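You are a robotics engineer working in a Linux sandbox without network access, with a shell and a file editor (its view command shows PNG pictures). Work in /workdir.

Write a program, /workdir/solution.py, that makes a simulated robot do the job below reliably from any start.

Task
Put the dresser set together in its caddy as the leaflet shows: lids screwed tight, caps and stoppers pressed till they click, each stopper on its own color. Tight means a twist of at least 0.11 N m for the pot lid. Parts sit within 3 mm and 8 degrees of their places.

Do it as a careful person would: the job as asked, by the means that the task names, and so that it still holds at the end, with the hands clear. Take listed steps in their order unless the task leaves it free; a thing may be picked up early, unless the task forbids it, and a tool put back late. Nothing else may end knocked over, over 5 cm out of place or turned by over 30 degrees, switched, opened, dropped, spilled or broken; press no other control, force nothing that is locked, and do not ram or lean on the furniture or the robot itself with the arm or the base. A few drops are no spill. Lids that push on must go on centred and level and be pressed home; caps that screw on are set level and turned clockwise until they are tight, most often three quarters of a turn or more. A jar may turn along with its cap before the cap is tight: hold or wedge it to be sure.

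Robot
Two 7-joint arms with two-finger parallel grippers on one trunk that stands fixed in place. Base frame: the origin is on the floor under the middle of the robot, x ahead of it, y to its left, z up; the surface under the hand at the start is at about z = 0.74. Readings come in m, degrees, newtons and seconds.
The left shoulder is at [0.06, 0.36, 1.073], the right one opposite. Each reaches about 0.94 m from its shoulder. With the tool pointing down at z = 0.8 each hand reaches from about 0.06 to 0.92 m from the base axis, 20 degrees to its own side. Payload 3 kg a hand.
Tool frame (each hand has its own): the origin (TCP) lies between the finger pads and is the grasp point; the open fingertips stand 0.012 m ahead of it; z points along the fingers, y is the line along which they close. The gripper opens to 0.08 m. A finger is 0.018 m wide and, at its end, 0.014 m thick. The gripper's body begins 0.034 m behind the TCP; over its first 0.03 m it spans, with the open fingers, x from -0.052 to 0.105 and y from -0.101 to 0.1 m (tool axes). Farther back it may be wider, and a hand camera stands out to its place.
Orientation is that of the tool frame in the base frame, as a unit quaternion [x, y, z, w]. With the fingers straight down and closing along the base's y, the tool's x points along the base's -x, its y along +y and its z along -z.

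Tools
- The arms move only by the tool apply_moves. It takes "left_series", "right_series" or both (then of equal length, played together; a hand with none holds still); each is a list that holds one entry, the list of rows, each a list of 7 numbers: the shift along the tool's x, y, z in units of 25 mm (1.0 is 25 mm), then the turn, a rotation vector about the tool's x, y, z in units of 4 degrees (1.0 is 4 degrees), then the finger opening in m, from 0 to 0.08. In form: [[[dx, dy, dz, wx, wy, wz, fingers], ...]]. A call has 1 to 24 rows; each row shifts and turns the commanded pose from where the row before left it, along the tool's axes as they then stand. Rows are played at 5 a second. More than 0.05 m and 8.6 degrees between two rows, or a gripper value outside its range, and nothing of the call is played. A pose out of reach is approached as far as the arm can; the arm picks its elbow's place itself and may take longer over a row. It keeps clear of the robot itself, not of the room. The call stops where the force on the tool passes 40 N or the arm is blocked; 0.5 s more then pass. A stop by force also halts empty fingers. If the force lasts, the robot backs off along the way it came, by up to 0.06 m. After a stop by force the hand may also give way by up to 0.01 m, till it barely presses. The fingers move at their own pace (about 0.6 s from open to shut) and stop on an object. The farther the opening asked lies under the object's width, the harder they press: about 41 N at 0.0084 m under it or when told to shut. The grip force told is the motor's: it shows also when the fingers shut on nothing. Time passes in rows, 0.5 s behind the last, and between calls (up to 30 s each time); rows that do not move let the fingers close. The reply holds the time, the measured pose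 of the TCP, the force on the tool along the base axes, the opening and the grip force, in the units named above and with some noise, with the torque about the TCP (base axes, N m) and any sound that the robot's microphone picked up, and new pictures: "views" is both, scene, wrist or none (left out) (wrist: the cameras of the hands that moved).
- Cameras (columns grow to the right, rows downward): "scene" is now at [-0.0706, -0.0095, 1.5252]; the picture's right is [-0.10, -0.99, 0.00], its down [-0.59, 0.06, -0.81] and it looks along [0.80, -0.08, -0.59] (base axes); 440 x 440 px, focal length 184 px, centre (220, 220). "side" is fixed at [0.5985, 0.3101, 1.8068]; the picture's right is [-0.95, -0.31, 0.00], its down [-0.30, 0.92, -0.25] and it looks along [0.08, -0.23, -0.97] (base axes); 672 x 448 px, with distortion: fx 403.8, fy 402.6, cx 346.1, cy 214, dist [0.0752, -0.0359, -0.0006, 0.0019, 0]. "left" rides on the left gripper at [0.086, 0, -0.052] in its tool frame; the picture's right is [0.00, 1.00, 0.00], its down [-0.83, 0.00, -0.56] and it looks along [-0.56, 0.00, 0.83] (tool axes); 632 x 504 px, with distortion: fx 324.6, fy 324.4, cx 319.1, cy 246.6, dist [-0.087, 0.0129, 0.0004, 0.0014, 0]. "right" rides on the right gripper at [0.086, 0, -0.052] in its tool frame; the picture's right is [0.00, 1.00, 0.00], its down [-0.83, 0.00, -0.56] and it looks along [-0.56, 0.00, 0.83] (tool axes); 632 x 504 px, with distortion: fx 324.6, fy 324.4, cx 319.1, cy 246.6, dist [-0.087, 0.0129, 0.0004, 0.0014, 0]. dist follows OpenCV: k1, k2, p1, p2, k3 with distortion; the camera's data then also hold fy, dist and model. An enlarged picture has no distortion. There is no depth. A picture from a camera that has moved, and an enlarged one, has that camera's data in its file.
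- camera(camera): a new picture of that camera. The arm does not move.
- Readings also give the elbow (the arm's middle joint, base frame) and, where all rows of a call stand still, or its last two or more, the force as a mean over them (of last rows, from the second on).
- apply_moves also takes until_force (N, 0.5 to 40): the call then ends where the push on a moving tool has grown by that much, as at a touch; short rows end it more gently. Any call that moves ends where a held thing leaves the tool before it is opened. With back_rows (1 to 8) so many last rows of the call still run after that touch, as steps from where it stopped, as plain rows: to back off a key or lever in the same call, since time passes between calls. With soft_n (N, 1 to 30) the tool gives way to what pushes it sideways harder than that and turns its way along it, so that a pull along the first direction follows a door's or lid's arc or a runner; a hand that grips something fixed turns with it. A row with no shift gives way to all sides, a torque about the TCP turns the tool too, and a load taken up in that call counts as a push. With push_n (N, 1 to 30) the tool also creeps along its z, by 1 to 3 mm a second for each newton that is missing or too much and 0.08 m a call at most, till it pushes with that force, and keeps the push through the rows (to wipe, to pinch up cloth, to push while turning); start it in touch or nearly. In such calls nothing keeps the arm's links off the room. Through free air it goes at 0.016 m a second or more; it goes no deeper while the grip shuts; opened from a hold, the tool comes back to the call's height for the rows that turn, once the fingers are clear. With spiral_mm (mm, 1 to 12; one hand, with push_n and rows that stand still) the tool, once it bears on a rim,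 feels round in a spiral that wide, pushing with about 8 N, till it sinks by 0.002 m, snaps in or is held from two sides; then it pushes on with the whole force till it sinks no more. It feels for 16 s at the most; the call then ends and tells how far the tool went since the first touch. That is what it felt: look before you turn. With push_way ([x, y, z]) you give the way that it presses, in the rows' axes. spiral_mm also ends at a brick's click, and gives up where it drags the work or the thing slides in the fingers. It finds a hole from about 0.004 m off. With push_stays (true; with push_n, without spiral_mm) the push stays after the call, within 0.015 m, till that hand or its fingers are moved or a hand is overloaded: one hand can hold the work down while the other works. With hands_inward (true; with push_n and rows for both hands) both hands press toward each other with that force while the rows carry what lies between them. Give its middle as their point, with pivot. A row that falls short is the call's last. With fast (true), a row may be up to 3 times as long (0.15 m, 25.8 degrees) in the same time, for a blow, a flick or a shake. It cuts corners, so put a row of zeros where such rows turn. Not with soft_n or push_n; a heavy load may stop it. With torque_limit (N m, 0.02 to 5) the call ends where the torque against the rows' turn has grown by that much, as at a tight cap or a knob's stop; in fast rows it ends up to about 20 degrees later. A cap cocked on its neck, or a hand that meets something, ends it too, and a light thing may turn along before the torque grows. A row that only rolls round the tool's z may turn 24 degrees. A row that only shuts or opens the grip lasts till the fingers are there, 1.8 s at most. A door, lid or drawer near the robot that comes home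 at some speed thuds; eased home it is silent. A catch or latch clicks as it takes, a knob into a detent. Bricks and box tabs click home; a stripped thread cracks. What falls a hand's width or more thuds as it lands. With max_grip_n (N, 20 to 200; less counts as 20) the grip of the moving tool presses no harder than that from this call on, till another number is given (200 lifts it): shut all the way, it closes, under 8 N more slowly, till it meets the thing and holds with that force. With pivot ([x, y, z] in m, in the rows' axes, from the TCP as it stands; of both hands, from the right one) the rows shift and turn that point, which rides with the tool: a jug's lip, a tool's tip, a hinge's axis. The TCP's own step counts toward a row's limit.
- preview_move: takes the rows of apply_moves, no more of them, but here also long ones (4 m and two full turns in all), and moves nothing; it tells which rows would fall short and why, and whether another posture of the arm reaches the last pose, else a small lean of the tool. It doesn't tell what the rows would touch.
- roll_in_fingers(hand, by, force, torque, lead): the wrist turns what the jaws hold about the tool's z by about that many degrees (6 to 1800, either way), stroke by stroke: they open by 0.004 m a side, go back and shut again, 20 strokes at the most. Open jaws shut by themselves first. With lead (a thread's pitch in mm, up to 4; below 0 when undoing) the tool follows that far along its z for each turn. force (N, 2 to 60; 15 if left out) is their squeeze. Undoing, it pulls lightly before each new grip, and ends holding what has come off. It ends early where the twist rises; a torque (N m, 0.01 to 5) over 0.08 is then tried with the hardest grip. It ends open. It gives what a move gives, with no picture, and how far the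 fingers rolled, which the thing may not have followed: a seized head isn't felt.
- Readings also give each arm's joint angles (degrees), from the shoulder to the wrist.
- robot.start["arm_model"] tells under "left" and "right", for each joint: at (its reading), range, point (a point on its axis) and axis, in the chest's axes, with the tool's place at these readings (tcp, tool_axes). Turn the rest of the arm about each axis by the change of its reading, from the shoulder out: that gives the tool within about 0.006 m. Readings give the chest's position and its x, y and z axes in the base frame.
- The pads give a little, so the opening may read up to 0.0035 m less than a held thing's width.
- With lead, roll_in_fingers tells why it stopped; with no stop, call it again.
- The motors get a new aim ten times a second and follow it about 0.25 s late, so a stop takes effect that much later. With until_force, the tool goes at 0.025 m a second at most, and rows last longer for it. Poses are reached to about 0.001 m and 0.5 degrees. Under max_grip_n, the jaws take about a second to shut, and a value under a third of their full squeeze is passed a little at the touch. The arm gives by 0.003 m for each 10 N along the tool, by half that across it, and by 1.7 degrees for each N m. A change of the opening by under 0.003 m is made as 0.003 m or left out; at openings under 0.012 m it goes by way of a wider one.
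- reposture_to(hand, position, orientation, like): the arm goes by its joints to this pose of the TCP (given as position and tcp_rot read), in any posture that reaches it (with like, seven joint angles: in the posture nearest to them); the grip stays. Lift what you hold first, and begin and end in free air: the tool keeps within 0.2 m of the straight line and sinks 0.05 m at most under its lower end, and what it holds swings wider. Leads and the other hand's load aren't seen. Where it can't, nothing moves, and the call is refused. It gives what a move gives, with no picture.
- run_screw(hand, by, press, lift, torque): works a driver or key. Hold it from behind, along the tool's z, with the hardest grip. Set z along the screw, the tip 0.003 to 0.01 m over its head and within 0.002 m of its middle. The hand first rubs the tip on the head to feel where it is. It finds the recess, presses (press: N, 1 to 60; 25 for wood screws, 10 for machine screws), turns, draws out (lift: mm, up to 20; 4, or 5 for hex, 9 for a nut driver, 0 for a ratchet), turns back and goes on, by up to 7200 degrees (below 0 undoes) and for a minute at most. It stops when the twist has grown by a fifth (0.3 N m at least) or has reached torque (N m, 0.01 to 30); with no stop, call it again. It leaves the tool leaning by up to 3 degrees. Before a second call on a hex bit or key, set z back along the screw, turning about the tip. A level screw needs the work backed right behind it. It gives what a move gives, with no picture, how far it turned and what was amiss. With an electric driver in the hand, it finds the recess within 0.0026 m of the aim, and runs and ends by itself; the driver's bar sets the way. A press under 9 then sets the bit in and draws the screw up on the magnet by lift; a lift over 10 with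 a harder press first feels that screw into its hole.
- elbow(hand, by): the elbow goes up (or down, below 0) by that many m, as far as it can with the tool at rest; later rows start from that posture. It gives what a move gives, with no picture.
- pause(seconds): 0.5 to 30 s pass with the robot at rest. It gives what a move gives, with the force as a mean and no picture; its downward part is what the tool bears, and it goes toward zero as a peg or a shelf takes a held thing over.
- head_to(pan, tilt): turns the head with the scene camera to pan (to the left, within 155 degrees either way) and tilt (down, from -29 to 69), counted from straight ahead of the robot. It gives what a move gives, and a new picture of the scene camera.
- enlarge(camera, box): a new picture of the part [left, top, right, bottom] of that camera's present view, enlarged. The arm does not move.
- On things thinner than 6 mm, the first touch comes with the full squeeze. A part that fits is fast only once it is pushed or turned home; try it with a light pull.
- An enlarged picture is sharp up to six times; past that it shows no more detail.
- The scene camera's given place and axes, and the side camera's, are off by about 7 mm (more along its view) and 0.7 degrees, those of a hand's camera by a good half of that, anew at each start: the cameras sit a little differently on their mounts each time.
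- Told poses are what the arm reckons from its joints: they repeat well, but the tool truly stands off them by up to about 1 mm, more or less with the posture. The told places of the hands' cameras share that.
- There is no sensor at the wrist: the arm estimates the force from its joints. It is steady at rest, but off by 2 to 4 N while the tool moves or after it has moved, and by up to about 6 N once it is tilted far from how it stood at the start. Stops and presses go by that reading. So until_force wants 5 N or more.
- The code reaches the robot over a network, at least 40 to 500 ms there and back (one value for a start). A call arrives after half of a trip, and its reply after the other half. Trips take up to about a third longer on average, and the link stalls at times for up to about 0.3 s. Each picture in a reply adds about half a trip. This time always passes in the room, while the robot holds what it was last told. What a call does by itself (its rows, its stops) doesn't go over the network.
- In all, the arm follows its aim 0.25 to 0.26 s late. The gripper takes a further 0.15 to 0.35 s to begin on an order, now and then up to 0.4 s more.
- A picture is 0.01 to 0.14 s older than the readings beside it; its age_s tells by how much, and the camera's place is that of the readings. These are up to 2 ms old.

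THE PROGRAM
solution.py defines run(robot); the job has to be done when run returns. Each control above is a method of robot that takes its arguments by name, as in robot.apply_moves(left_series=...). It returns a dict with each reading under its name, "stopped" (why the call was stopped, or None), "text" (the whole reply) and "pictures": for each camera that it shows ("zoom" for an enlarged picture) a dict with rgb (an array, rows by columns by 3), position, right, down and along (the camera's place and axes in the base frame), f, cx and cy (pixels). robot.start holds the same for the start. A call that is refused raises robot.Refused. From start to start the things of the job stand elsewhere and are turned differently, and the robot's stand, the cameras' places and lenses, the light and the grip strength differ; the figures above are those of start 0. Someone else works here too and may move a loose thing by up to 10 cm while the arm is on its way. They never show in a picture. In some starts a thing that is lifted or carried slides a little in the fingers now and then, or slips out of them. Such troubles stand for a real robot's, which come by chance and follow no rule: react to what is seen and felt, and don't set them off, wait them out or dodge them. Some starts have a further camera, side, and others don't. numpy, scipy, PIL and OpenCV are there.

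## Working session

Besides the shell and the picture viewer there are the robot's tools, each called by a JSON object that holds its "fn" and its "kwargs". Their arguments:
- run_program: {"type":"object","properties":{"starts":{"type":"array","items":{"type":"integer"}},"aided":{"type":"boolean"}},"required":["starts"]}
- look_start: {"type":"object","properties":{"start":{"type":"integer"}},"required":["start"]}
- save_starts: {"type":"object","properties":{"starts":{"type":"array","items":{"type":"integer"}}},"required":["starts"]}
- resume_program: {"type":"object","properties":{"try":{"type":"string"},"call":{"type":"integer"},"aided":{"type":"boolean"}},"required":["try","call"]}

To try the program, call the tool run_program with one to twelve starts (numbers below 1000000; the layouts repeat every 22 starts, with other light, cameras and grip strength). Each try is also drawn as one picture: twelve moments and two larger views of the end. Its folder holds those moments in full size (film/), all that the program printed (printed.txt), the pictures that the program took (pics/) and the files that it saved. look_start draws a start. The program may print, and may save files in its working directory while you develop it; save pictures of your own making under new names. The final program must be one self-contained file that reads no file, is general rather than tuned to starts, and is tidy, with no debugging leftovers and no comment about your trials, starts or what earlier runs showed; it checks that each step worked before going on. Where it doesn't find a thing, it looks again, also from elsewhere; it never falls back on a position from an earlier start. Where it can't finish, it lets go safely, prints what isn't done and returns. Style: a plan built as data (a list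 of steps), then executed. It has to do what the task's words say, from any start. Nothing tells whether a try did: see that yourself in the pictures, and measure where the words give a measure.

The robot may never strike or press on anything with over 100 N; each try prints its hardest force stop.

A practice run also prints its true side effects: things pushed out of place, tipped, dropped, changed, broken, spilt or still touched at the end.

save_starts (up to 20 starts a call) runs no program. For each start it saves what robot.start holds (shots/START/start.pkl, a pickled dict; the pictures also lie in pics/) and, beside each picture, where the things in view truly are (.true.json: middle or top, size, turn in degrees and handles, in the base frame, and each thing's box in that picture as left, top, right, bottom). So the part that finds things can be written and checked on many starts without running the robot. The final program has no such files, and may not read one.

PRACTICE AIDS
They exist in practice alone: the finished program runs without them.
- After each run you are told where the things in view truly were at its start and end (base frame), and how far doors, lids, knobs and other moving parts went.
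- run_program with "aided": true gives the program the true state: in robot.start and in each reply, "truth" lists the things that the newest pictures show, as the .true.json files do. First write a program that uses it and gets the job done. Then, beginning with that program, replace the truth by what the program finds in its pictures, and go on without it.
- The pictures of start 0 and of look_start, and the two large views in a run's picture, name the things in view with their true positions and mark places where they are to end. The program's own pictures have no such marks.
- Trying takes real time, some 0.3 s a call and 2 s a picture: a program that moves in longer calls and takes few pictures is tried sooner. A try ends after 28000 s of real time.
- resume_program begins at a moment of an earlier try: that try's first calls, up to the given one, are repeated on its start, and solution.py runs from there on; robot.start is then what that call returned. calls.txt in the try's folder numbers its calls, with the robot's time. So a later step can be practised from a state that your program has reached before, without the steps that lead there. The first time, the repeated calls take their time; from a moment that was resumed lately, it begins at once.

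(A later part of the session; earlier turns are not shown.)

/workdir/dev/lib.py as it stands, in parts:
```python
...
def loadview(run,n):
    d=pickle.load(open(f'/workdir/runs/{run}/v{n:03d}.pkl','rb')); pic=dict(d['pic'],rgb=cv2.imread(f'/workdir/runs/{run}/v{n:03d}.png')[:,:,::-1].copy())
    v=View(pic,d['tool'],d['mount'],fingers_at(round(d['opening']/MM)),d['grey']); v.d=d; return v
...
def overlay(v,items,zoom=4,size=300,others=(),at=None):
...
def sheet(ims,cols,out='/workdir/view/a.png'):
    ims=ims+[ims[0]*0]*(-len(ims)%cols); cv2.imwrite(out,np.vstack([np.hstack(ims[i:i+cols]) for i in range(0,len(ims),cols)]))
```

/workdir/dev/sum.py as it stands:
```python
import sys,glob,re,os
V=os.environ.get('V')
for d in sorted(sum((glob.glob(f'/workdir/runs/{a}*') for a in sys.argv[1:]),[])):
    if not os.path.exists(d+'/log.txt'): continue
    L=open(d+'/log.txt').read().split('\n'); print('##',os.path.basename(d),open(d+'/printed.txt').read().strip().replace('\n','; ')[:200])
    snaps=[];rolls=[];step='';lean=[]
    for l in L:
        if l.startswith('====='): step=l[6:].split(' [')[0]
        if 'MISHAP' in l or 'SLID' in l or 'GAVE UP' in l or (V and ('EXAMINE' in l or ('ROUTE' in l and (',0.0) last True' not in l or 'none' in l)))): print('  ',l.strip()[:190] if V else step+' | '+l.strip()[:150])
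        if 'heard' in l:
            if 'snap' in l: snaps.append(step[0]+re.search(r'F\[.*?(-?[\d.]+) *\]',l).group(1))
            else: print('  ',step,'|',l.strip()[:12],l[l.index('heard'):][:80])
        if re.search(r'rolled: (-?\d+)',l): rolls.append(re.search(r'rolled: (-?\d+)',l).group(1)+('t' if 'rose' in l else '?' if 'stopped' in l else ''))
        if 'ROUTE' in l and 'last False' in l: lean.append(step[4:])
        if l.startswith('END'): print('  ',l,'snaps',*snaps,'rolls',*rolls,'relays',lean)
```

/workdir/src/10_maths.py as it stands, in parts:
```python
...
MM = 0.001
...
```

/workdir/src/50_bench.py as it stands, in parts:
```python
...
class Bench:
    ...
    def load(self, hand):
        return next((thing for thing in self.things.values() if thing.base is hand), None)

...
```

```bash
cd /workdir && V=1 python dev/sum.py 018
```

```text
## 018_start0 GAVE UP right lid the right lid stuck on its way down; GAVE UP green bottle the green bottle stuck on its way down; GAVE UP left lipstick the fingers met something on their way to the left lipstick
   MISHAP [27] v16 the left pot slipped out of the fingers
   EXAMINE left pot v[17, 18, 19] lead (766.7,109.7,787.6|-25.5,0.2) -> (766.7,109.7,787.6|-25.5,0.2) seen 0.00 edges 0.00 paint 0.00 14.1s
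   EXAMINE left pot v[17, 18, 19] lead (679.2,143.6,748.5|0.0,0.0) -> (679.2,143.6,748.5|0.0,0.0) seen 0.00 edges 0.00 paint 0.00 2.8s
   EXAMINE left pot v[28, 29, 30] lead (687.6,150.6,740.0|-3.9,0.0) -> (689.7,151.8,740.0|-3.6,0.0) seen 1.00 edges 0.76 paint 0.50 2.9s
   MISHAP [60] v32 the left pot slipped out of the fingers
   EXAMINE left pot v[33, 34, 35] lead (690.7,153.1,764.0|-3.6,0.0) -> (690.7,153.1,764.0|-3.6,0.0) seen 0.00 edges 0.00 paint 0.00 2.7s
   EXAMINE left pot v[33, 34, 35] lead (690.1,142.3,740.0|10.3,0.0) -> (690.0,142.3,740.0|9.6,0.0) seen 1.00 edges 0.75 paint 0.37 2.8s
   MISHAP [89] v43 the right pot slipped out of the fingers
   EXAMINE right pot v[44, 45, 46] lead (689.0,28.8,788.1|-16.6,0.4) -> (689.0,28.8,788.1|-16.6,0.4) seen 0.00 edges 0.00 paint 0.00 16.1s
   EXAMINE right pot v[44, 45, 46] lead (692.8,108.0,740.0|-28.3,0.0) -> (693.3,108.2,740.0|-28.3,0.0) seen 0.97 edges 0.82 paint 0.51 3.2s
   MISHAP [103] v48 the right pot slipped out of the fingers
   EXAMINE right pot v[49, 50, 51] lead (691.3,30.3,786.8|-27.1,0.5) -> (691.3,30.3,786.8|-27.1,0.5) seen 0.00 edges 0.00 paint 0.00 16.1s
   EXAMINE right pot v[49, 50, 51] lead (678.9,98.5,740.0|-22.2,0.0) -> (678.9,98.5,740.0|-22.2,0.0) seen 0.00 edges 0.00 paint 0.00 3.3s
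   EXAMINE right pot v[49, 50, 51] lead (668.3,86.8,751.7|0.0,0.0) -> (668.3,86.8,751.7|0.0,0.0) seen 0.00 edges 0.00 paint 0.00 3.2s
   EXAMINE right pot v[49, 50, 51] lead (681.3,133.6,733.0|0.0,0.0) -> (681.3,133.6,733.0|0.0,0.0) seen 0.00 edges 0.00 paint 0.00 15.1s
   EXAMINE right pot v[52, 53, 54] lead (556.6,87.1,740.4|0.0,0.0) -> (556.6,87.1,740.4|0.0,0.0) seen 0.00 edges 0.00 paint 0.00 16.5s
   EXAMINE right pot v[49, 50, 51] lead (743.8,111.3,766.5|0.0,0.0) -> (743.8,111.3,766.5|0.0,0.0) seen 0.00 edges 0.00 paint 0.00 14.4s
   EXAMINE right pot v[63, 64, 65] lead (677.1,97.5,740.0|-21.6,0.0) -> (678.2,98.3,740.0|-22.3,0.0) seen 1.00 edges 0.74 paint 0.46 16.1s
   MISHAP [182] v80 the right lid slipped out of the fingers
   EXAMINE right lid v[81, 82, 83] lead (686.0,-56.0,813.3|18.4,0.3) -> (686.0,-56.0,813.3|18.4,0.3) seen 0.00 edges 0.00 paint 0.00 6.3s
   EXAMINE right lid v[81, 82, 83] lead (717.5,-110.4,770.9|0.0,0.0) -> (711.1,-111.7,760.6|-46.2,0.0) seen 0.81 edges 0.75 paint 0.68 5.8s
   MISHAP [194] v85 the right lid slipped out of the fingers
   EXAMINE right lid v[86, 87, 88] lead (706.8,-112.2,780.5|-46.2,0.0) -> (706.8,-112.2,780.5|-46.2,0.0) seen 0.00 edges 0.00 paint 0.00 5.9s
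   EXAMINE right lid v[86, 87, 88] lead (684.4,-153.5,740.0|0.0,0.0) -> (684.6,-153.9,740.0|0.0,0.0) seen 1.00 edges 0.80 paint 0.66 2.1s
   MISHAP [209] v92 the right lid stuck on its way down
   MISHAP [214] v94 the right lid stuck on its way down
   GAVE UP right lid the right lid stuck on its way down
   MISHAP [228] v96 the green bottle slipped out of the fingers
   EXAMINE green bottle v[97, 98, 99] lead (758.5,-21.7,813.3|70.7,0.6) -> (758.5,-21.7,813.3|70.7,0.6) seen 0.00 edges 0.00 paint 0.00 27.2s
   EXAMINE green bottle v[97, 98, 99] lead (785.8,54.3,740.0|-148.9,0.0) -> (785.8,54.3,740.0|-148.9,0.0) seen 0.00 edges 0.00 paint 0.00 21.7s
   EXAMINE green bottle v[97, 98, 99] lead (764.8,57.6,740.0|78.1,0.0) -> (764.8,57.6,740.0|78.1,0.0) seen 0.00 edges 0.00 paint 0.00 21.4s
   EXAMINE green bottle v[97, 98, 99] lead (769.2,83.8,740.0|73.4,0.0) -> (769.2,83.8,740.0|73.4,0.0) seen 0.00 edges 0.00 paint 0.00 20.6s
   EXAMINE green bottle v[97, 98, 99] lead (764.3,38.1,750.0|0.0,0.0) -> (769.4,46.9,819.6|-101.6,180.0) seen 0.94 edges 0.80 paint 0.71 4.5s
   ROUTE green bottle right cost 36.0 h 18 w 28.0 pick (769.4,46.9,801.9|-101.6,142.0) place (608.9,251.3,765.0|0.0,128.0) goal (591.2,251.3,765.0|151.1,90.0) last False 10.8s
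   ROUTE green bottle left cost 16.0 h 48 w 28.0 pick (638.9,251.3,765.0|180.0,135.0) place (626.7,155.3,787.7|90.0,135.0) goal (626.7,155.3,740.0|90.0,0.0) last False 0.3s
   MISHAP [260] v107 the green bottle stuck on its way down
   ROUTE green bottle left cost 4.4 h 44 w 28.0 pick (627.7,154.8,854.6|90.2,135.4) place (610.7,170.9,784.3|90.0,135.0) goal (610.7,171.3,740.0|90.0,0.0) last False 0.1s
   held d=[-3.48 -0.08 -3.73] rot=[ 0.04 -0.01 -0.12] -> (612.0,171.0,755.0|90.0,0.2) seen 0.91 edges 0.78 paint 0.64 SLID
   MISHAP [265] v109 the green bottle stuck on its way down
   ROUTE green bottle left cost 4.4 h 42 w 28.0 pick (611.3,170.9,849.4|90.2,135.3) place (610.8,18.8,782.4|90.0,135.0) goal (610.7,19.3,740.0|90.0,0.0) last False 0.1s
   held d=[-7.4  -0.16 -7.26] rot=[-0.05 -0.05 -0.02] -> (610.5,19.1,770.9|90.2,0.1) seen 0.81 edges 0.77 paint 0.73 SLID
   held d=[-8.77  0.01 -8.68] rot=[ 0.05  0.02 -0.09] -> (611.8,19.1,755.1|90.1,0.3) seen 0.78 edges 0.78 paint 0.58 SLID
   MISHAP [270] v111 the green bottle stuck on its way down
   GAVE UP green bottle the green bottle stuck on its way down
   MISHAP [284] v113 the blue bottle slipped out of the fingers
   EXAMINE blue bottle v[114, 115, 116] lead (814.9,48.2,800.0|15.6,0.1) -> (814.9,48.2,800.0|15.6,0.1) seen 0.00 edges 0.00 paint 0.00 7.9s
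   EXAMINE blue bottle v[114, 115, 116] lead (842.5,106.5,760.2|0.0,0.0) -> (845.7,109.7,761.6|0.0,0.0) seen 0.82 edges 0.93 paint 0.83 0.1s
   MISHAP [302] v120 the blue bottle stuck on its way down
   MISHAP [309] v123 the blue bottle stuck on its way down
   ROUTE pink stopper right cost 6.9 h 30 w 21.6 pick (642.6,-377.8,775.2|-26.5,180.0) place (594.7,-44.7,770.0|30.0,180.0) goal (594.7,-44.7,740.0|-60.0,0.0) last False 1.0s
   MISHAP [395] v153 the left lipstick slipped out of the fingers
   EXAMINE left lipstick v[154, 155, 156] lead (736.1,17.9,811.7|-89.1,0.4) -> (736.1,17.9,811.7|-89.1,0.4) seen 0.00 edges 0.00 paint 0.00 6.7s
   EXAMINE left lipstick v[154, 155, 156] lead (751.5,-74.2,756.9|0.0,0.0) -> (751.5,-74.2,756.9|0.0,0.0) seen 0.00 edges 0.00 paint 0.00 5.9s
   EXAMINE left lipstick v[157, 158, 159] lead (776.1,128.9,780.0|0.0,0.0) -> (784.9,117.6,789.1|150.4,90.0) seen 0.48 edges 0.45 paint 0.99 6.3s
   ROUTE left lipstick none 2.0s
   MISHAP [404] v159 the left lipstick is out of the hands' reach
   EXAMINE left lipstick v[160, 161, 162] lead (784.9,117.6,789.1|150.4,90.0) -> (784.9,117.6,789.1|150.4,90.0) seen 0.00 edges 0.00 paint 0.00 5.5s
   EXAMINE left lipstick v[163, 164, 165] lead (753.7,-73.7,755.2|0.0,0.0) -> (753.7,-73.7,755.2|0.0,0.0) seen 0.00 edges 0.00 paint 0.00 5.9s
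   EXAMINE left lipstick v[160, 161, 162] lead (779.9,117.6,779.0|0.0,0.0) -> (779.9,117.6,779.0|0.0,0.0) seen 0.00 edges 0.00 paint 0.00 5.5s
   EXAMINE left lipstick v[160, 161, 162] lead (744.9,122.6,767.7|0.0,0.0) -> (756.5,101.3,802.5|-84.4,140.7) seen 0.40 edges 0.50 paint 0.73 5.5s
   EXAMINE left lipstick v[160, 161, 162] lead (858.2,61.6,779.9|0.0,0.0) -> (858.2,61.6,779.9|0.0,0.0) seen 0.00 edges 0.00 paint 0.00 5.6s
   EXAMINE left lipstick v[166, 167, 168] lead (834.1,12.2,779.7|0.0,0.0) -> (834.1,12.2,779.7|0.0,0.0) seen 0.00 edges 0.00 paint 0.00 5.8s
   EXAMINE left lipstick v[177, 178, 179] lead (749.0,-74.0,756.0|0.0,0.0) -> (749.0,-74.0,756.0|0.0,0.0) seen 0.00 edges 0.00 paint 0.00 7.1s
   EXAMINE left lipstick v[180, 181, 182] lead (787.2,104.3,781.5|0.0,0.0) -> (765.6,109.6,800.9|-169.0,129.0) seen 0.66 edges 0.50 paint 0.93 6.9s
   ROUTE left lipstick left cost 53.0 h 0 w 18.9 pick (771.2,110.7,807.8|11.0,179.0) place (762.7,320.7,758.1|-90.0,142.0) goal (762.7,320.8,749.1|-90.0,90.0) last False 7.7s
   MISHAP [445] v183 the left lipstick isn't where it was
   EXAMINE left lipstick v[184, 185, 186] lead (765.6,109.6,800.9|-169.0,129.0) -> (765.6,109.6,800.9|-169.0,129.0) seen 0.00 edges 0.00 paint 0.00 6.7s
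   EXAMINE left lipstick v[184, 185, 186] lead (765.6,129.6,788.9|0.0,0.0) -> (758.4,119.3,800.8|-170.7,137.9) seen 0.41 edges 0.50 paint 0.91 7.4s
   ROUTE left lipstick left cost 51.3 h 0 w 18.9 pick (764.4,122.7,806.5|19.8,169.3) place (714.7,229.9,758.1|90.0,135.0) goal (714.7,229.8,749.1|180.0,90.0) last False 8.6s
   MISHAP [455] v188 the fingers met something on their way to the left lipstick
   GAVE UP left lipstick the fingers met something on their way to the left lipstick
   END 494 calls 201 views t 1606.0 snaps p17.9 p11.9 p18.5 rolls 515t 14t 2t relays ['green bottle', 'green bottle', 'green bottle', 'green bottle', 'pink stopper', 'left lipstick', 'left lipstick']
```

View /workdir/runs/018_start0/film.png

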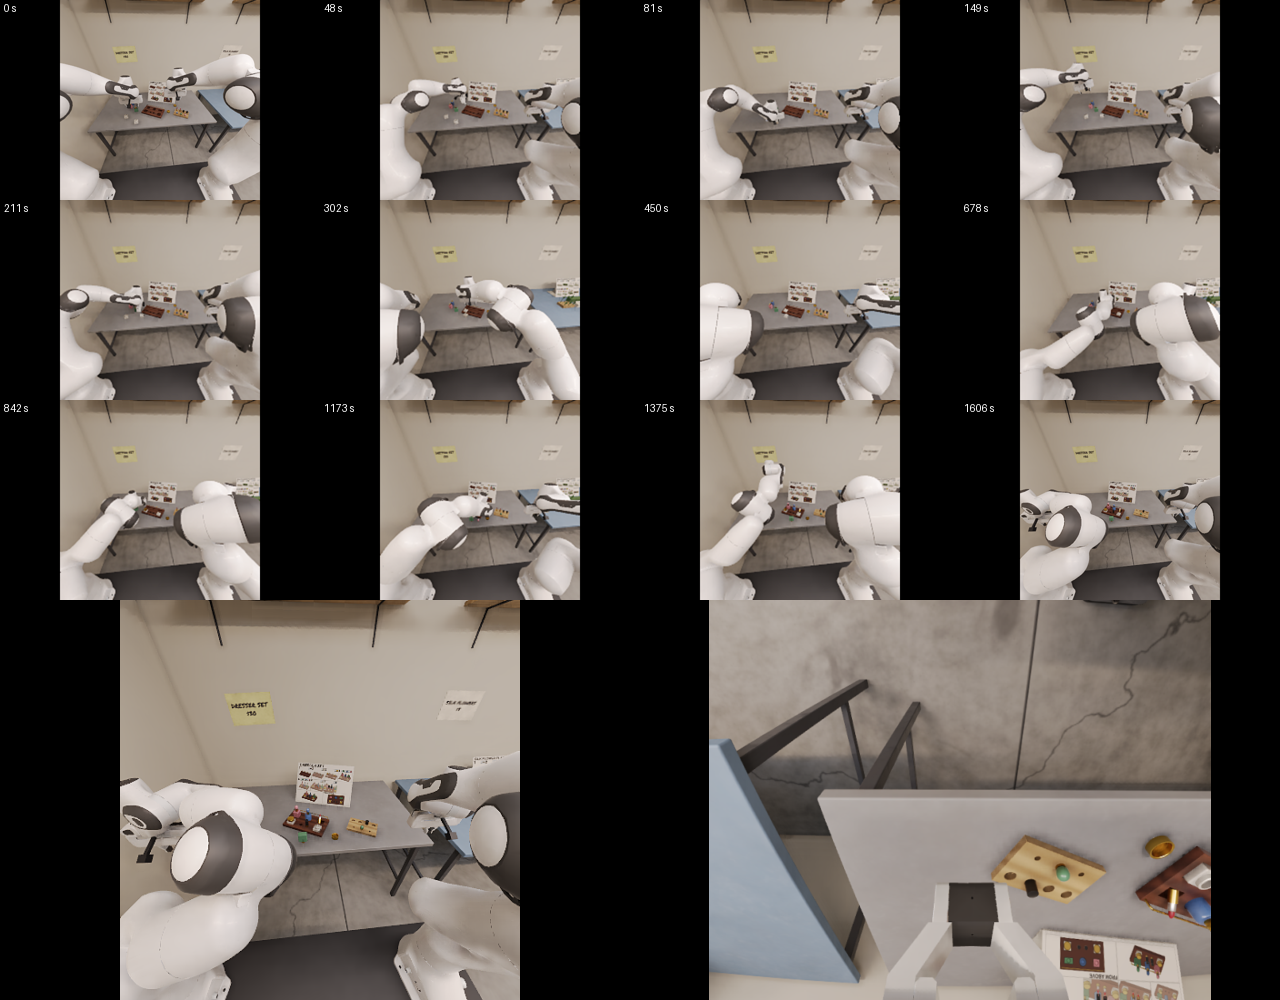

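```bash
cd /workdir && grep -n "" runs/018_start0/log.txt | sed -n '/FORCED DROP left pot/,+12p;/\[5[4-9]\] t=/p;/\[60\] t=/p;/\[10[0-3]\] t=/p;/\[19[0-4]\] t=/p' | cut -c1-260; cat dev/show.py; python - <<'EOF'
import pickle
for n in (19,30,35,46,51,65,83,88,99,116,156):
    d=pickle.load(open(f'/workdir/runs/018_start0/v{n:03d}.pkl','rb')); T=d['truth']; T=T['things'] if isinstance(T,dict) else T
    k={19:'cream',30:'cream',35:'cream',46:'cream',51:'cream',65:'cream',83:'lid',88:'lid',99:'scent',116:'scent',156:'open'}[n]
    print(n,[(t['centre'],t['yaw'],t['tilt']) for t in T if k in t['name']])
EOF
```

```text
33:  FORCED DROP left pot (766.7,109.7,787.6|-25.5,0.2)
34:  MISHAP [27] v16 the left pot slipped out of the fingers
35:    [28] t=88.2 left (766.4,108.6,816.7|154.6,179.8) F[-0.5 -0.9  0.6] T[ 1.1 -0.5  2.6]e-1 g57.6/0.0 j7 8.8 []
36:    [29] t=89.6 left (766.3,109.6,870.8|154.6,179.8) F[-1.8 -0.7 -0.1] T[ 0.6 -2.3  2.2]e-1 g57.6/0.1 j7 8.7 []
37:    [30] t=93.6 left (399.6,504.6,1002.3|180.0,179.9) F[-2.1 -1.2  0.9] T[ 1.2 -4.6 -0.8]e-1 g57.6/0.1 j7 -34.3 []
38:    [31] t=98.1 right (706.5,111.7,906.8|179.9,164.9) F[ 1.   0.2 -0.1] T[ 0.2  1.1 -1. ]e-1 g80.0/0.1 j7 57.5 []
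39:    view 17 right call 31 t=98.1 tool (706.5,111.7,906.8|179.9,165.0)
40:    [32] t=103.6 right (708.7,53.2,917.8|-0.1,179.9) F[0.1 1.3 0.5] T[ 0.8 -0.2 -0.1]e-1 g80.0/0.1 j7 -128.8 []
41:    [33] t=104.5 right (708.6,53.5,917.8|-0.3,179.8) F[0.  1.4 0.6] T[ 0.6 -0.2  0. ]e-1 g80.0/0.1 j7 -128.5 []
42:    view 18 right call 33 t=104.5 tool (708.6,53.5,917.8|-0.3,179.8)
43:    [34] t=108.0 right (723.6,19.3,906.7|-89.6,165.2) F[0.5 2.2 1.2] T[-1.7  0.3  0.5]e-1 g80.0/0.1 j7 -47.0 []
44:    view 19 right call 34 t=108.0 tool (723.6,19.3,906.7|-89.6,165.1)
45:  EXAMINE left pot v[17, 18, 19] lead (766.7,109.7,787.6|-25.5,0.2) -> (766.7,109.7,787.6|-25.5,0.2) seen 0.00 edges 0.00 paint 0.00 14.1s
80:    [54] t=211.4 left (689.5,151.8,875.9|86.4,179.7) F[-1.  -0.7 -1.2] T[ 1.3 -2.   1.9]e-1 g51.6/0.1 j7 -47.8 []
84:    [55] t=213.3 left (690.1,151.7,801.1|86.4,179.7) F[-1.  -1.3  0.4] T[ 2.3 -2.7  2.6]e-1 g51.6/0.3 j7 -45.3 []
85:    [56] t=214.3 left (689.8,151.8,800.1|86.4,179.7) F[-2.7 -0.7 -0.7] T[ 1.7 -4.6  1.7]e-1 g51.6/0.1 j7 -45.2 []
88:    [57] t=216.6 left (689.7,151.2,768.5|86.4,179.8) F[-2.6  0.5  0.6] T[-0.1 -4.1  3. ]e-1 g51.6/0.0 j7 -44.7 []
89:    [58] t=218.0 left (689.6,151.3,768.2|86.4,179.8) F[-2.6  0.7  0.2] T[-0.1 -4.3  3.3]e-1 g43.6/20.6 j7 -44.6 []
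90:    [59] t=219.2 left (690.5,152.3,788.5|86.4,179.8) F[-1.4 -2.3 -1.1] T[ 2.6 -3.2  0.3]e-1 g38.4/0.0 j7 -45.3 []
91:    [60] t=219.9 left (690.6,152.4,792.2|86.4,179.8) F[-2.7 -1.3  0.1] T[ 2.1 -3.8  0.1]e-1 g25.4/0.0 j7 -45.4 ['stopped in row 1 (left hand): the held thing left the tool; the commanded pose is now the measured one']
178:    [100] t=345.9 left (693.5,108.3,767.5|151.5,179.5) F[-2.7 -1.2  0.6] T[ 0.5 -2.8  1.6]e-1 g52.6/0.1 j7 -31.4 []
179:    [101] t=347.3 left (693.6,108.2,767.6|151.5,179.5) F[-2.9 -1.4  0.7] T[ 0.6 -2.8  1.6]e-1 g43.6/20.0 j7 -31.4 []
180:    [102] t=348.6 left (692.8,108.2,788.0|151.5,179.5) F[-0.7 -0.4 -0.8] T[0.3 0.2 1.5]e-1 g43.6/20.7 j7 -30.6 []
181:    [103] t=350.0 left (691.1,30.4,814.4|152.8,179.9) F[-2.5 -0.5  1.1] T[ 1.3 -3.4  0. ]e-1 g33.6/0.1 j7 -21.2 ['stopped in row 4 (left hand): the held thing left the tool; the commanded pose is now the measured one']
360:    [190] t=761.3 right (709.3,-110.9,799.9|-16.1,179.7) F[ 0.1 -0.1  1.1] T[ 1.4 -1.8  1.2]e-1 g50.8/0.0 j7 -164.9 []
361:    [191] t=762.2 right (709.3,-110.9,798.5|-16.1,179.7) F[-0.2  0.   1.1] T[ 1.1 -2.   0.5]e-1 g50.8/0.1 j7 -165.0 []
364:    [192] t=764.0 right (707.1,-112.5,779.2|-16.2,179.7) F[-0.2  1.2  0.4] T[ 1.2 -1.8  0.7]e-1 g50.8/0.2 j7 -165.5 []
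365:    [193] t=765.6 right (707.5,-112.1,779.3|-16.2,179.6) F[0.2 1.5 1.7] T[ 1.5 -2.4  0.1]e-1 g42.1/19.6 j7 -165.1 []
366:    [194] t=767.0 right (706.9,-112.2,799.2|-16.2,179.6) F[-0.2  0.2 -0.3] T[ 1.3 -1.5 -0.8]e-1 g37.3/0.1 j7 -164.3 ['stopped in row 3 (right hand): the held thing left the tool; the commanded pose is now the measured one']
exec(open('/workdir/dev/lib.py').read())
# usage: show.py run  n:name[,name] ...   overlays the state saved with the NEXT view if name ends with +
KINDS={'caddy':CADDY,'board':BOARD,'pot':POT,'lid':LID,'lipstick':LIPSTICK,'cap':CAP}
def kind_of(n): return KINDS.get(n.split()[-1]) or (BOTTLES if 'bottle' in n else STOPPERS)[n.split()[0]]
if __name__=='__main__':
    run=sys.argv[1]; ims=[]; zoom=float(os.environ.get('Z',3))
    for a in sys.argv[2:]:
        n,names=a.split(':'); v=loadview(run,int(n)); st=v.d['state']
        items=[(kind_of(x).shape,st[x][0]) for x in names.split(',')]
        if os.environ.get('G'): v.rgb=(255*(v.rgb/255.)**float(os.environ['G'])).astype(np.uint8)
        if os.environ.get('RAW'): im=overlay(v,[],zoom,400,at=carry(items[0][1],items[0][0].middle))
        else: im=overlay(v,items,zoom,400)
        cv2.putText(im,a,(3,14),0,.5,(0,255,255)); ims.append(im)
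    sheet(ims,min(3,len(ims)))
19 [([0.69, 0.151, 0.76], -94.0, 0), ([0.694, 0.342, 0.76], -74.0, 0)]
30 [([0.69, 0.151, 0.76], -94.0, 0), ([0.694, 0.342, 0.76], -74.0, 0)]
35 [([0.69, 0.142, 0.76], -80.0, 0), ([0.694, 0.342, 0.76], -74.0, 0)]
46 [([0.767, 0.109, 0.768], -116.0, 0), ([0.694, 0.108, 0.76], -119.0, 0)]
51 [([0.767, 0.109, 0.768], -116.0, 0), ([0.679, 0.098, 0.76], -113.0, 0)]
65 [([0.767, 0.109, 0.768], -116.0, 0), ([0.679, 0.098, 0.76], -113.0, 0)]
83 [([0.71, -0.112, 0.771], -52.0, 0), ([0.768, 0.109, 0.787], 159.0, 0)]
88 [([0.684, -0.154, 0.749], 0.0, 180), ([0.768, 0.109, 0.787], 159.0, 0)]
99 []
116 []
156 []
```

```bash
cd /workdir && for r in runs/01[2-6]_*; do echo $r $(grep -o "g[0-9.]*/[0-9.]*" $r/log.txt | cut -d/ -f2 | awk '$1>8' | sort -n | awk '{a[NR]=$1} END{print a[int(NR*.25)],a[int(NR*.5)],a[NR]}') slid $(grep -c SLID $r/log.txt) slip $(grep -c "slipped" $r/log.txt); done; sed -n '/FORCED DROP green/,/GAVE UP green/p' runs/018_start0/log.txt | tail -52 | cut -c1-230
```

```text
runs/012_start0 31.9 40.8 42.2 slid 0 slip 0
runs/012_start1 36.9 37.0 37.7 slid 3 slip 0
runs/012_start2 33.9 43.8 44.8 slid 1 slip 0
runs/012_start3 27.4 34.8 36.1 slid 2 slip 0
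runs/012_start4 34.0 43.8 44.9 slid 1 slip 0
runs/012_start5 32.7 41.8 42.6 slid 0 slip 0
runs/013_start1 18.3 18.8 36.8 slid 0 slip 0
runs/013_start10 19.7 20.1 34.4 slid 0 slip 0
runs/013_start2 16.8 17.5 44.1 slid 0 slip 0
runs/013_start7 19.2 20.6 40.6 slid 0 slip 0
runs/013_start8 18.8 19.1 38.9 slid 0 slip 0
runs/013_start9 17.9 18.9 47.4 slid 0 slip 0
runs/014_start0 slid slip
runs/015_start4 17.0 17.3 44.0 slid 0 slip 0
runs/016_start11 19.3 20.2 41.1 slid 0 slip 0
runs/016_start12 17.6 18.1 45.9 slid 1 slip 0
runs/016_start13 19.2 19.9 40.3 slid 3 slip 0
runs/016_start14 slid 0 slip 0
runs/016_start15 17.2 17.7 45.2 slid 0 slip 0
runs/016_start16 17.6 18.3 37.4 slid 0 slip 0
runs/016_start17 16.8 17.2 44.1 slid 0 slip 1
runs/016_start18 17.9 18.6 38.2 slid 0 slip 0
runs/016_start19 18.1 19.5 49.9 slid 0 slip 0
runs/016_start20 16.9 17.4 44.2 slid 0 slip 1
runs/016_start21 17.5 18.5 35.3 slid 0 slip 0
    [247] t=920.3 right (607.5,251.3,764.9|-0.6,127.5) F[ 1.1 -2.  -0.5] T[ 1.1 -0.2  1.6]e-1 g36.0/0.1 j7 -108.6 []
    [248] t=921.8 right (608.2,250.9,817.0|-0.6,127.5) F[ 0.7 -2.1 -1.5] T[ 1.6 -1.1  0.6]e-1 g36.0/0.0 j7 -112.6 []
  ROUTE green bottle left cost 16.0 h 48 w 28.0 pick (638.9,251.3,765.0|180.0,135.0) place (626.7,155.3,787.7|90.0,135.0) goal (626.7,155.3,740.0|90.0,0.0) last False 0.3s
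    [249] t=928.2 right (434.6,-378.2,1000.0|-150.0,171.4) F[0.7 1.  0.2] T[ 0.8 -1.1 -1.6]e-1 g36.0/0.1 j7 -52.2 []
    [250] t=929.9 right (399.6,-504.1,1004.4|179.8,179.7) F[0.4 0.9 0.6] T[ 2.1 -1.4 -0.1]e-1 g36.0/0.1 j7 -36.5 []
    [251] t=933.0 left (638.5,251.0,875.0|180.0,135.1) F[-2.4  0.3  0.4] T[ 1.2 -1.2  1.1]e-1 g36.0/0.2 j7 -14.2 []
    view 104 left call 251 t=933.0 tool (638.5,251.0,875.0|179.9,135.1)
      follow green bottle d=[-1.07  1.01  0.  ] -> (590.1,252.4,765.0|150.7,90.0) seen 1.00 edges 0.74 paint 1.00
    [252] t=934.8 left (638.1,252.6,810.9|179.8,135.1) F[-2.8 -0.9  1.6] T[ 1.2 -2.9  0. ]e-1 g36.0/0.1 j7 -14.2 []
    [253] t=935.6 left (637.9,252.8,811.1|179.8,135.1) F[-2.1 -0.3  1.5] T[ 0.8 -1.9  0.6]e-1 g36.0/0.0 j7 -14.2 []
    view 105 left call 253 t=935.6 tool (637.9,252.8,811.1|179.8,135.1)
      follow green bottle d=[-0.1  -0.63  0.  ] -> (590.0,251.7,765.0|151.3,90.0) seen 1.00 edges 0.70 paint 0.99
    [254] t=938.5 left (637.4,251.3,764.5|-179.6,135.0) F[-3.1 -0.4  1.4] T[ 2.  -1.6  0.2]e-1 g36.0/0.0 j7 -13.1 []
    [255] t=939.9 left (637.5,251.3,764.6|-179.6,135.0) F[-3.1 -0.4  1.2] T[ 2.2 -1.2  0. ]e-1 g28.1/20.9 j7 -13.1 []
    [256] t=941.2 left (636.8,251.3,784.6|-179.8,135.1) F[-1.8 -1.2 -1. ] T[ 3.4 -1.2  1. ]e-1 g28.1/20.3 j7 -13.6 []
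    [257] t=945.4 left (626.7,155.7,813.2|90.8,134.9) F[-3.7 -0.5 -3.9] T[-3.9 -3.2  2.8]e-1 g28.1/20.4 j7 -139.0 []
    view 106 left call 257 t=945.4 tool (626.7,155.7,813.2|90.9,134.9)
      held d=[-0.24  0.13 -0.29] rot=[-0.24 -0.04  0.26] -> (626.8,156.0,766.1|90.4,0.2) seen 1.00 edges 0.63 paint 0.72 
    [258] t=947.2 left (628.5,155.2,799.4|90.4,134.7) F[-5.1 -1.5 14.6] T[-2.1 -1.5  2.1]e-1 g28.0/20.0 j7 -140.1 []
    [259] t=948.1 left (628.5,155.2,799.3|90.1,134.7) F[-5.  -1.7 15.1] T[-2.  -1.2  2. ]e-1 g28.0/20.0 j7 -140.2 []
    view 107 left call 259 t=948.1 tool (628.5,155.2,799.3|90.2,134.7)
      held d=[-2.15 -0.05 -2.27] rot=[ 0.02  0.01 -0.08] -> (628.3,155.5,754.9|90.0,0.3) seen 1.00 edges 0.70 paint 0.69 
    [260] t=949.5 left (628.5,155.3,799.2|90.1,134.7) F[-2.  -2.3 -2.2] T[-1.4 -2.   1.9]e-1 g28.0/20.3 j7 -140.2 ['stopped in row 3 (left hand): UF']
  LOWERED green bottle d=[ 1.65  0.24 14.85] F=[-2.  -2.3 -2.2] touch
  MISHAP [260] v107 the green bottle stuck on its way down
    [261] t=950.9 left (627.7,154.8,854.6|90.2,135.4) F[-2.5 -1.  -3.7] T[-3.8 -0.7  1.4]e-1 g28.0/20.0 j7 -136.0 []
===== set green bottle [261] t=950.9
  ROUTE green bottle left cost 4.4 h 44 w 28.0 pick (627.7,154.8,854.6|90.2,135.4) place (610.7,170.9,784.3|90.0,135.0) goal (610.7,171.3,740.0|90.0,0.0) last False 0.1s
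    [262] t=952.4 left (610.9,170.5,809.1|89.7,134.7) F[-2.1 -1.1 -3.4] T[-4.8 -1.6  1.2]e-1 g28.0/20.1 j7 -142.1 []
    view 108 left call 262 t=952.4 tool (610.9,170.5,809.1|89.7,134.8)
      held d=[-2.23 -0.09 -2.41] rot=[-0.02 -0.03 -0.06] -> (610.7,170.8,764.9|89.5,0.3) seen 1.00 edges 0.72 paint 0.77 
    [263] t=954.0 left (612.1,170.5,797.4|90.1,134.7) F[-7.8 -1.2 22.2] T[-2.2 -0.8  1.5]e-1 g28.0/19.9 j7 -142.7 []
    [264] t=954.8 left (612.1,170.5,797.4|90.1,134.8) F[-6.4 -0.7 20.2] T[-2.5 -1.   1.6]e-1 g28.0/20.5 j7 -142.8 []
    view 109 left call 264 t=954.8 tool (612.1,170.5,797.4|90.0,134.9)
      held d=[-3.48 -0.08 -3.73] rot=[ 0.04 -0.01 -0.12] -> (612.0,171.0,755.0|90.0,0.2) seen 0.91 edges 0.78 paint 0.64 SLID
    [265] t=956.3 left (612.1,170.5,794.2|90.1,135.2) F[-2.4 -0.7 -3.1] T[-4.  -1.6  2.9]e-1 g28.0/20.2 j7 -142.8 ['stopped in row 3 (left hand): UF']
  LOWERED green bottle d=[ 1.25 -0.15 11.82] F=[-2.4 -0.7 -3.1] touch
  MISHAP [265] v109 the green bottle stuck on its way down
    [266] t=957.8 left (611.3,170.9,849.4|90.2,135.3) F[-1.8 -1.3 -4.3] T[-3.7 -3.3  2.1]e-1 g28.0/20.2 j7 -138.7 []
===== set green bottle [266] t=957.8
  ROUTE green bottle left cost 4.4 h 42 w 28.0 pick (611.3,170.9,849.4|90.2,135.3) place (610.8,18.8,782.4|90.0,135.0) goal (610.7,19.3,740.0|90.0,0.0) last False 0.1s
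    [267] t=960.3 left (610.6,18.7,808.0|90.2,135.3) F[-1.9 -0.7 -3.2] T[-4.  -1.1  0.4]e-1 g28.0/19.8 j7 -131.3 []
    view 110 left call 267 t=960.3 tool (610.6,18.7,808.0|90.2,135.2)
      held d=[-7.4  -0.16 -7.26] rot=[-0.05 -0.05 -0.02] -> (610.5,19.1,770.9|90.2,0.1) seen 0.81 edges 0.77 paint 0.73 SLID
    [268] t=962.3 left (611.9,19.0,790.2|90.2,134.7) F[-4.3 -0.6 15.3] T[ 0.3 -2.3  1.1]e-1 g28.0/20.6 j7 -132.7 []
    [269] t=963.2 left (611.9,19.0,790.2|90.3,134.7) F[-3.4 -0.8 14.3] T[-0.5 -1.5  0.9]e-1 g28.0/19.9 j7 -132.7 []
    view 111 left call 269 t=963.2 tool (611.9,19.0,790.2|90.3,134.7)
      held d=[-8.77  0.01 -8.68] rot=[ 0.05  0.02 -0.09] -> (611.8,19.1,755.1|90.1,0.3) seen 0.78 edges 0.78 paint 0.58 SLID
    [270] t=964.5 left (611.8,19.0,789.1|90.2,134.9) F[-1.8 -0.5 -4.1] T[-5.1 -1.1  2.8]e-1 g28.0/20.4 j7 -132.5 ['stopped in row 3 (left hand): UF']
  LOWERED green bottle d=[ 0.97 -0.05 13.96] F=[-1.8 -0.5 -4.1] touch
  MISHAP [270] v111 the green bottle stuck on its way down
  GAVE UP green bottle the green bottle stuck on its way downgrep: runs/014_start0/log.txt: No such file or directory
grep: runs/014_start0/log.txt: No such file or directory
grep: runs/014_start0/log.txt: No such file or directory
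```

```bash
cd /workdir && cat > dev/crop.py <<'EOF'
exec(open('/workdir/dev/lib.py').read())
# crop.py run n1,n2:x,y,z ...
ims=[]; Z=float(os.environ.get('Z',2.5))
for a in sys.argv[2:]:
    ns,p=a.split(':'); p=np.array(p.split(','),float)*MM
    for n in ns.split(','):
        v=loadview(sys.argv[1],int(n)); im=overlay(v,[],Z,220,at=p); cv2.putText(im,n,(3,14),0,.5,(0,255,255)); ims.append(im)
sheet(ims,6)
EOF
python dev/crop.py 018_start0 81,82,83:710,-112,771 86,87,88:684,-154,749 97,98,99:769,47,791 154,155,156:752,-74,772 17,18,19:690,151,760 49,50,51:679,98,760; tail -5 runs/018_start0/calls.txt
```

```text
490 1597.7 s apply_moves
491 1599.2 s apply_moves
492 1600.0 s apply_moves
493 1601.8 s apply_moves
494 1606.0 s apply_moves
```

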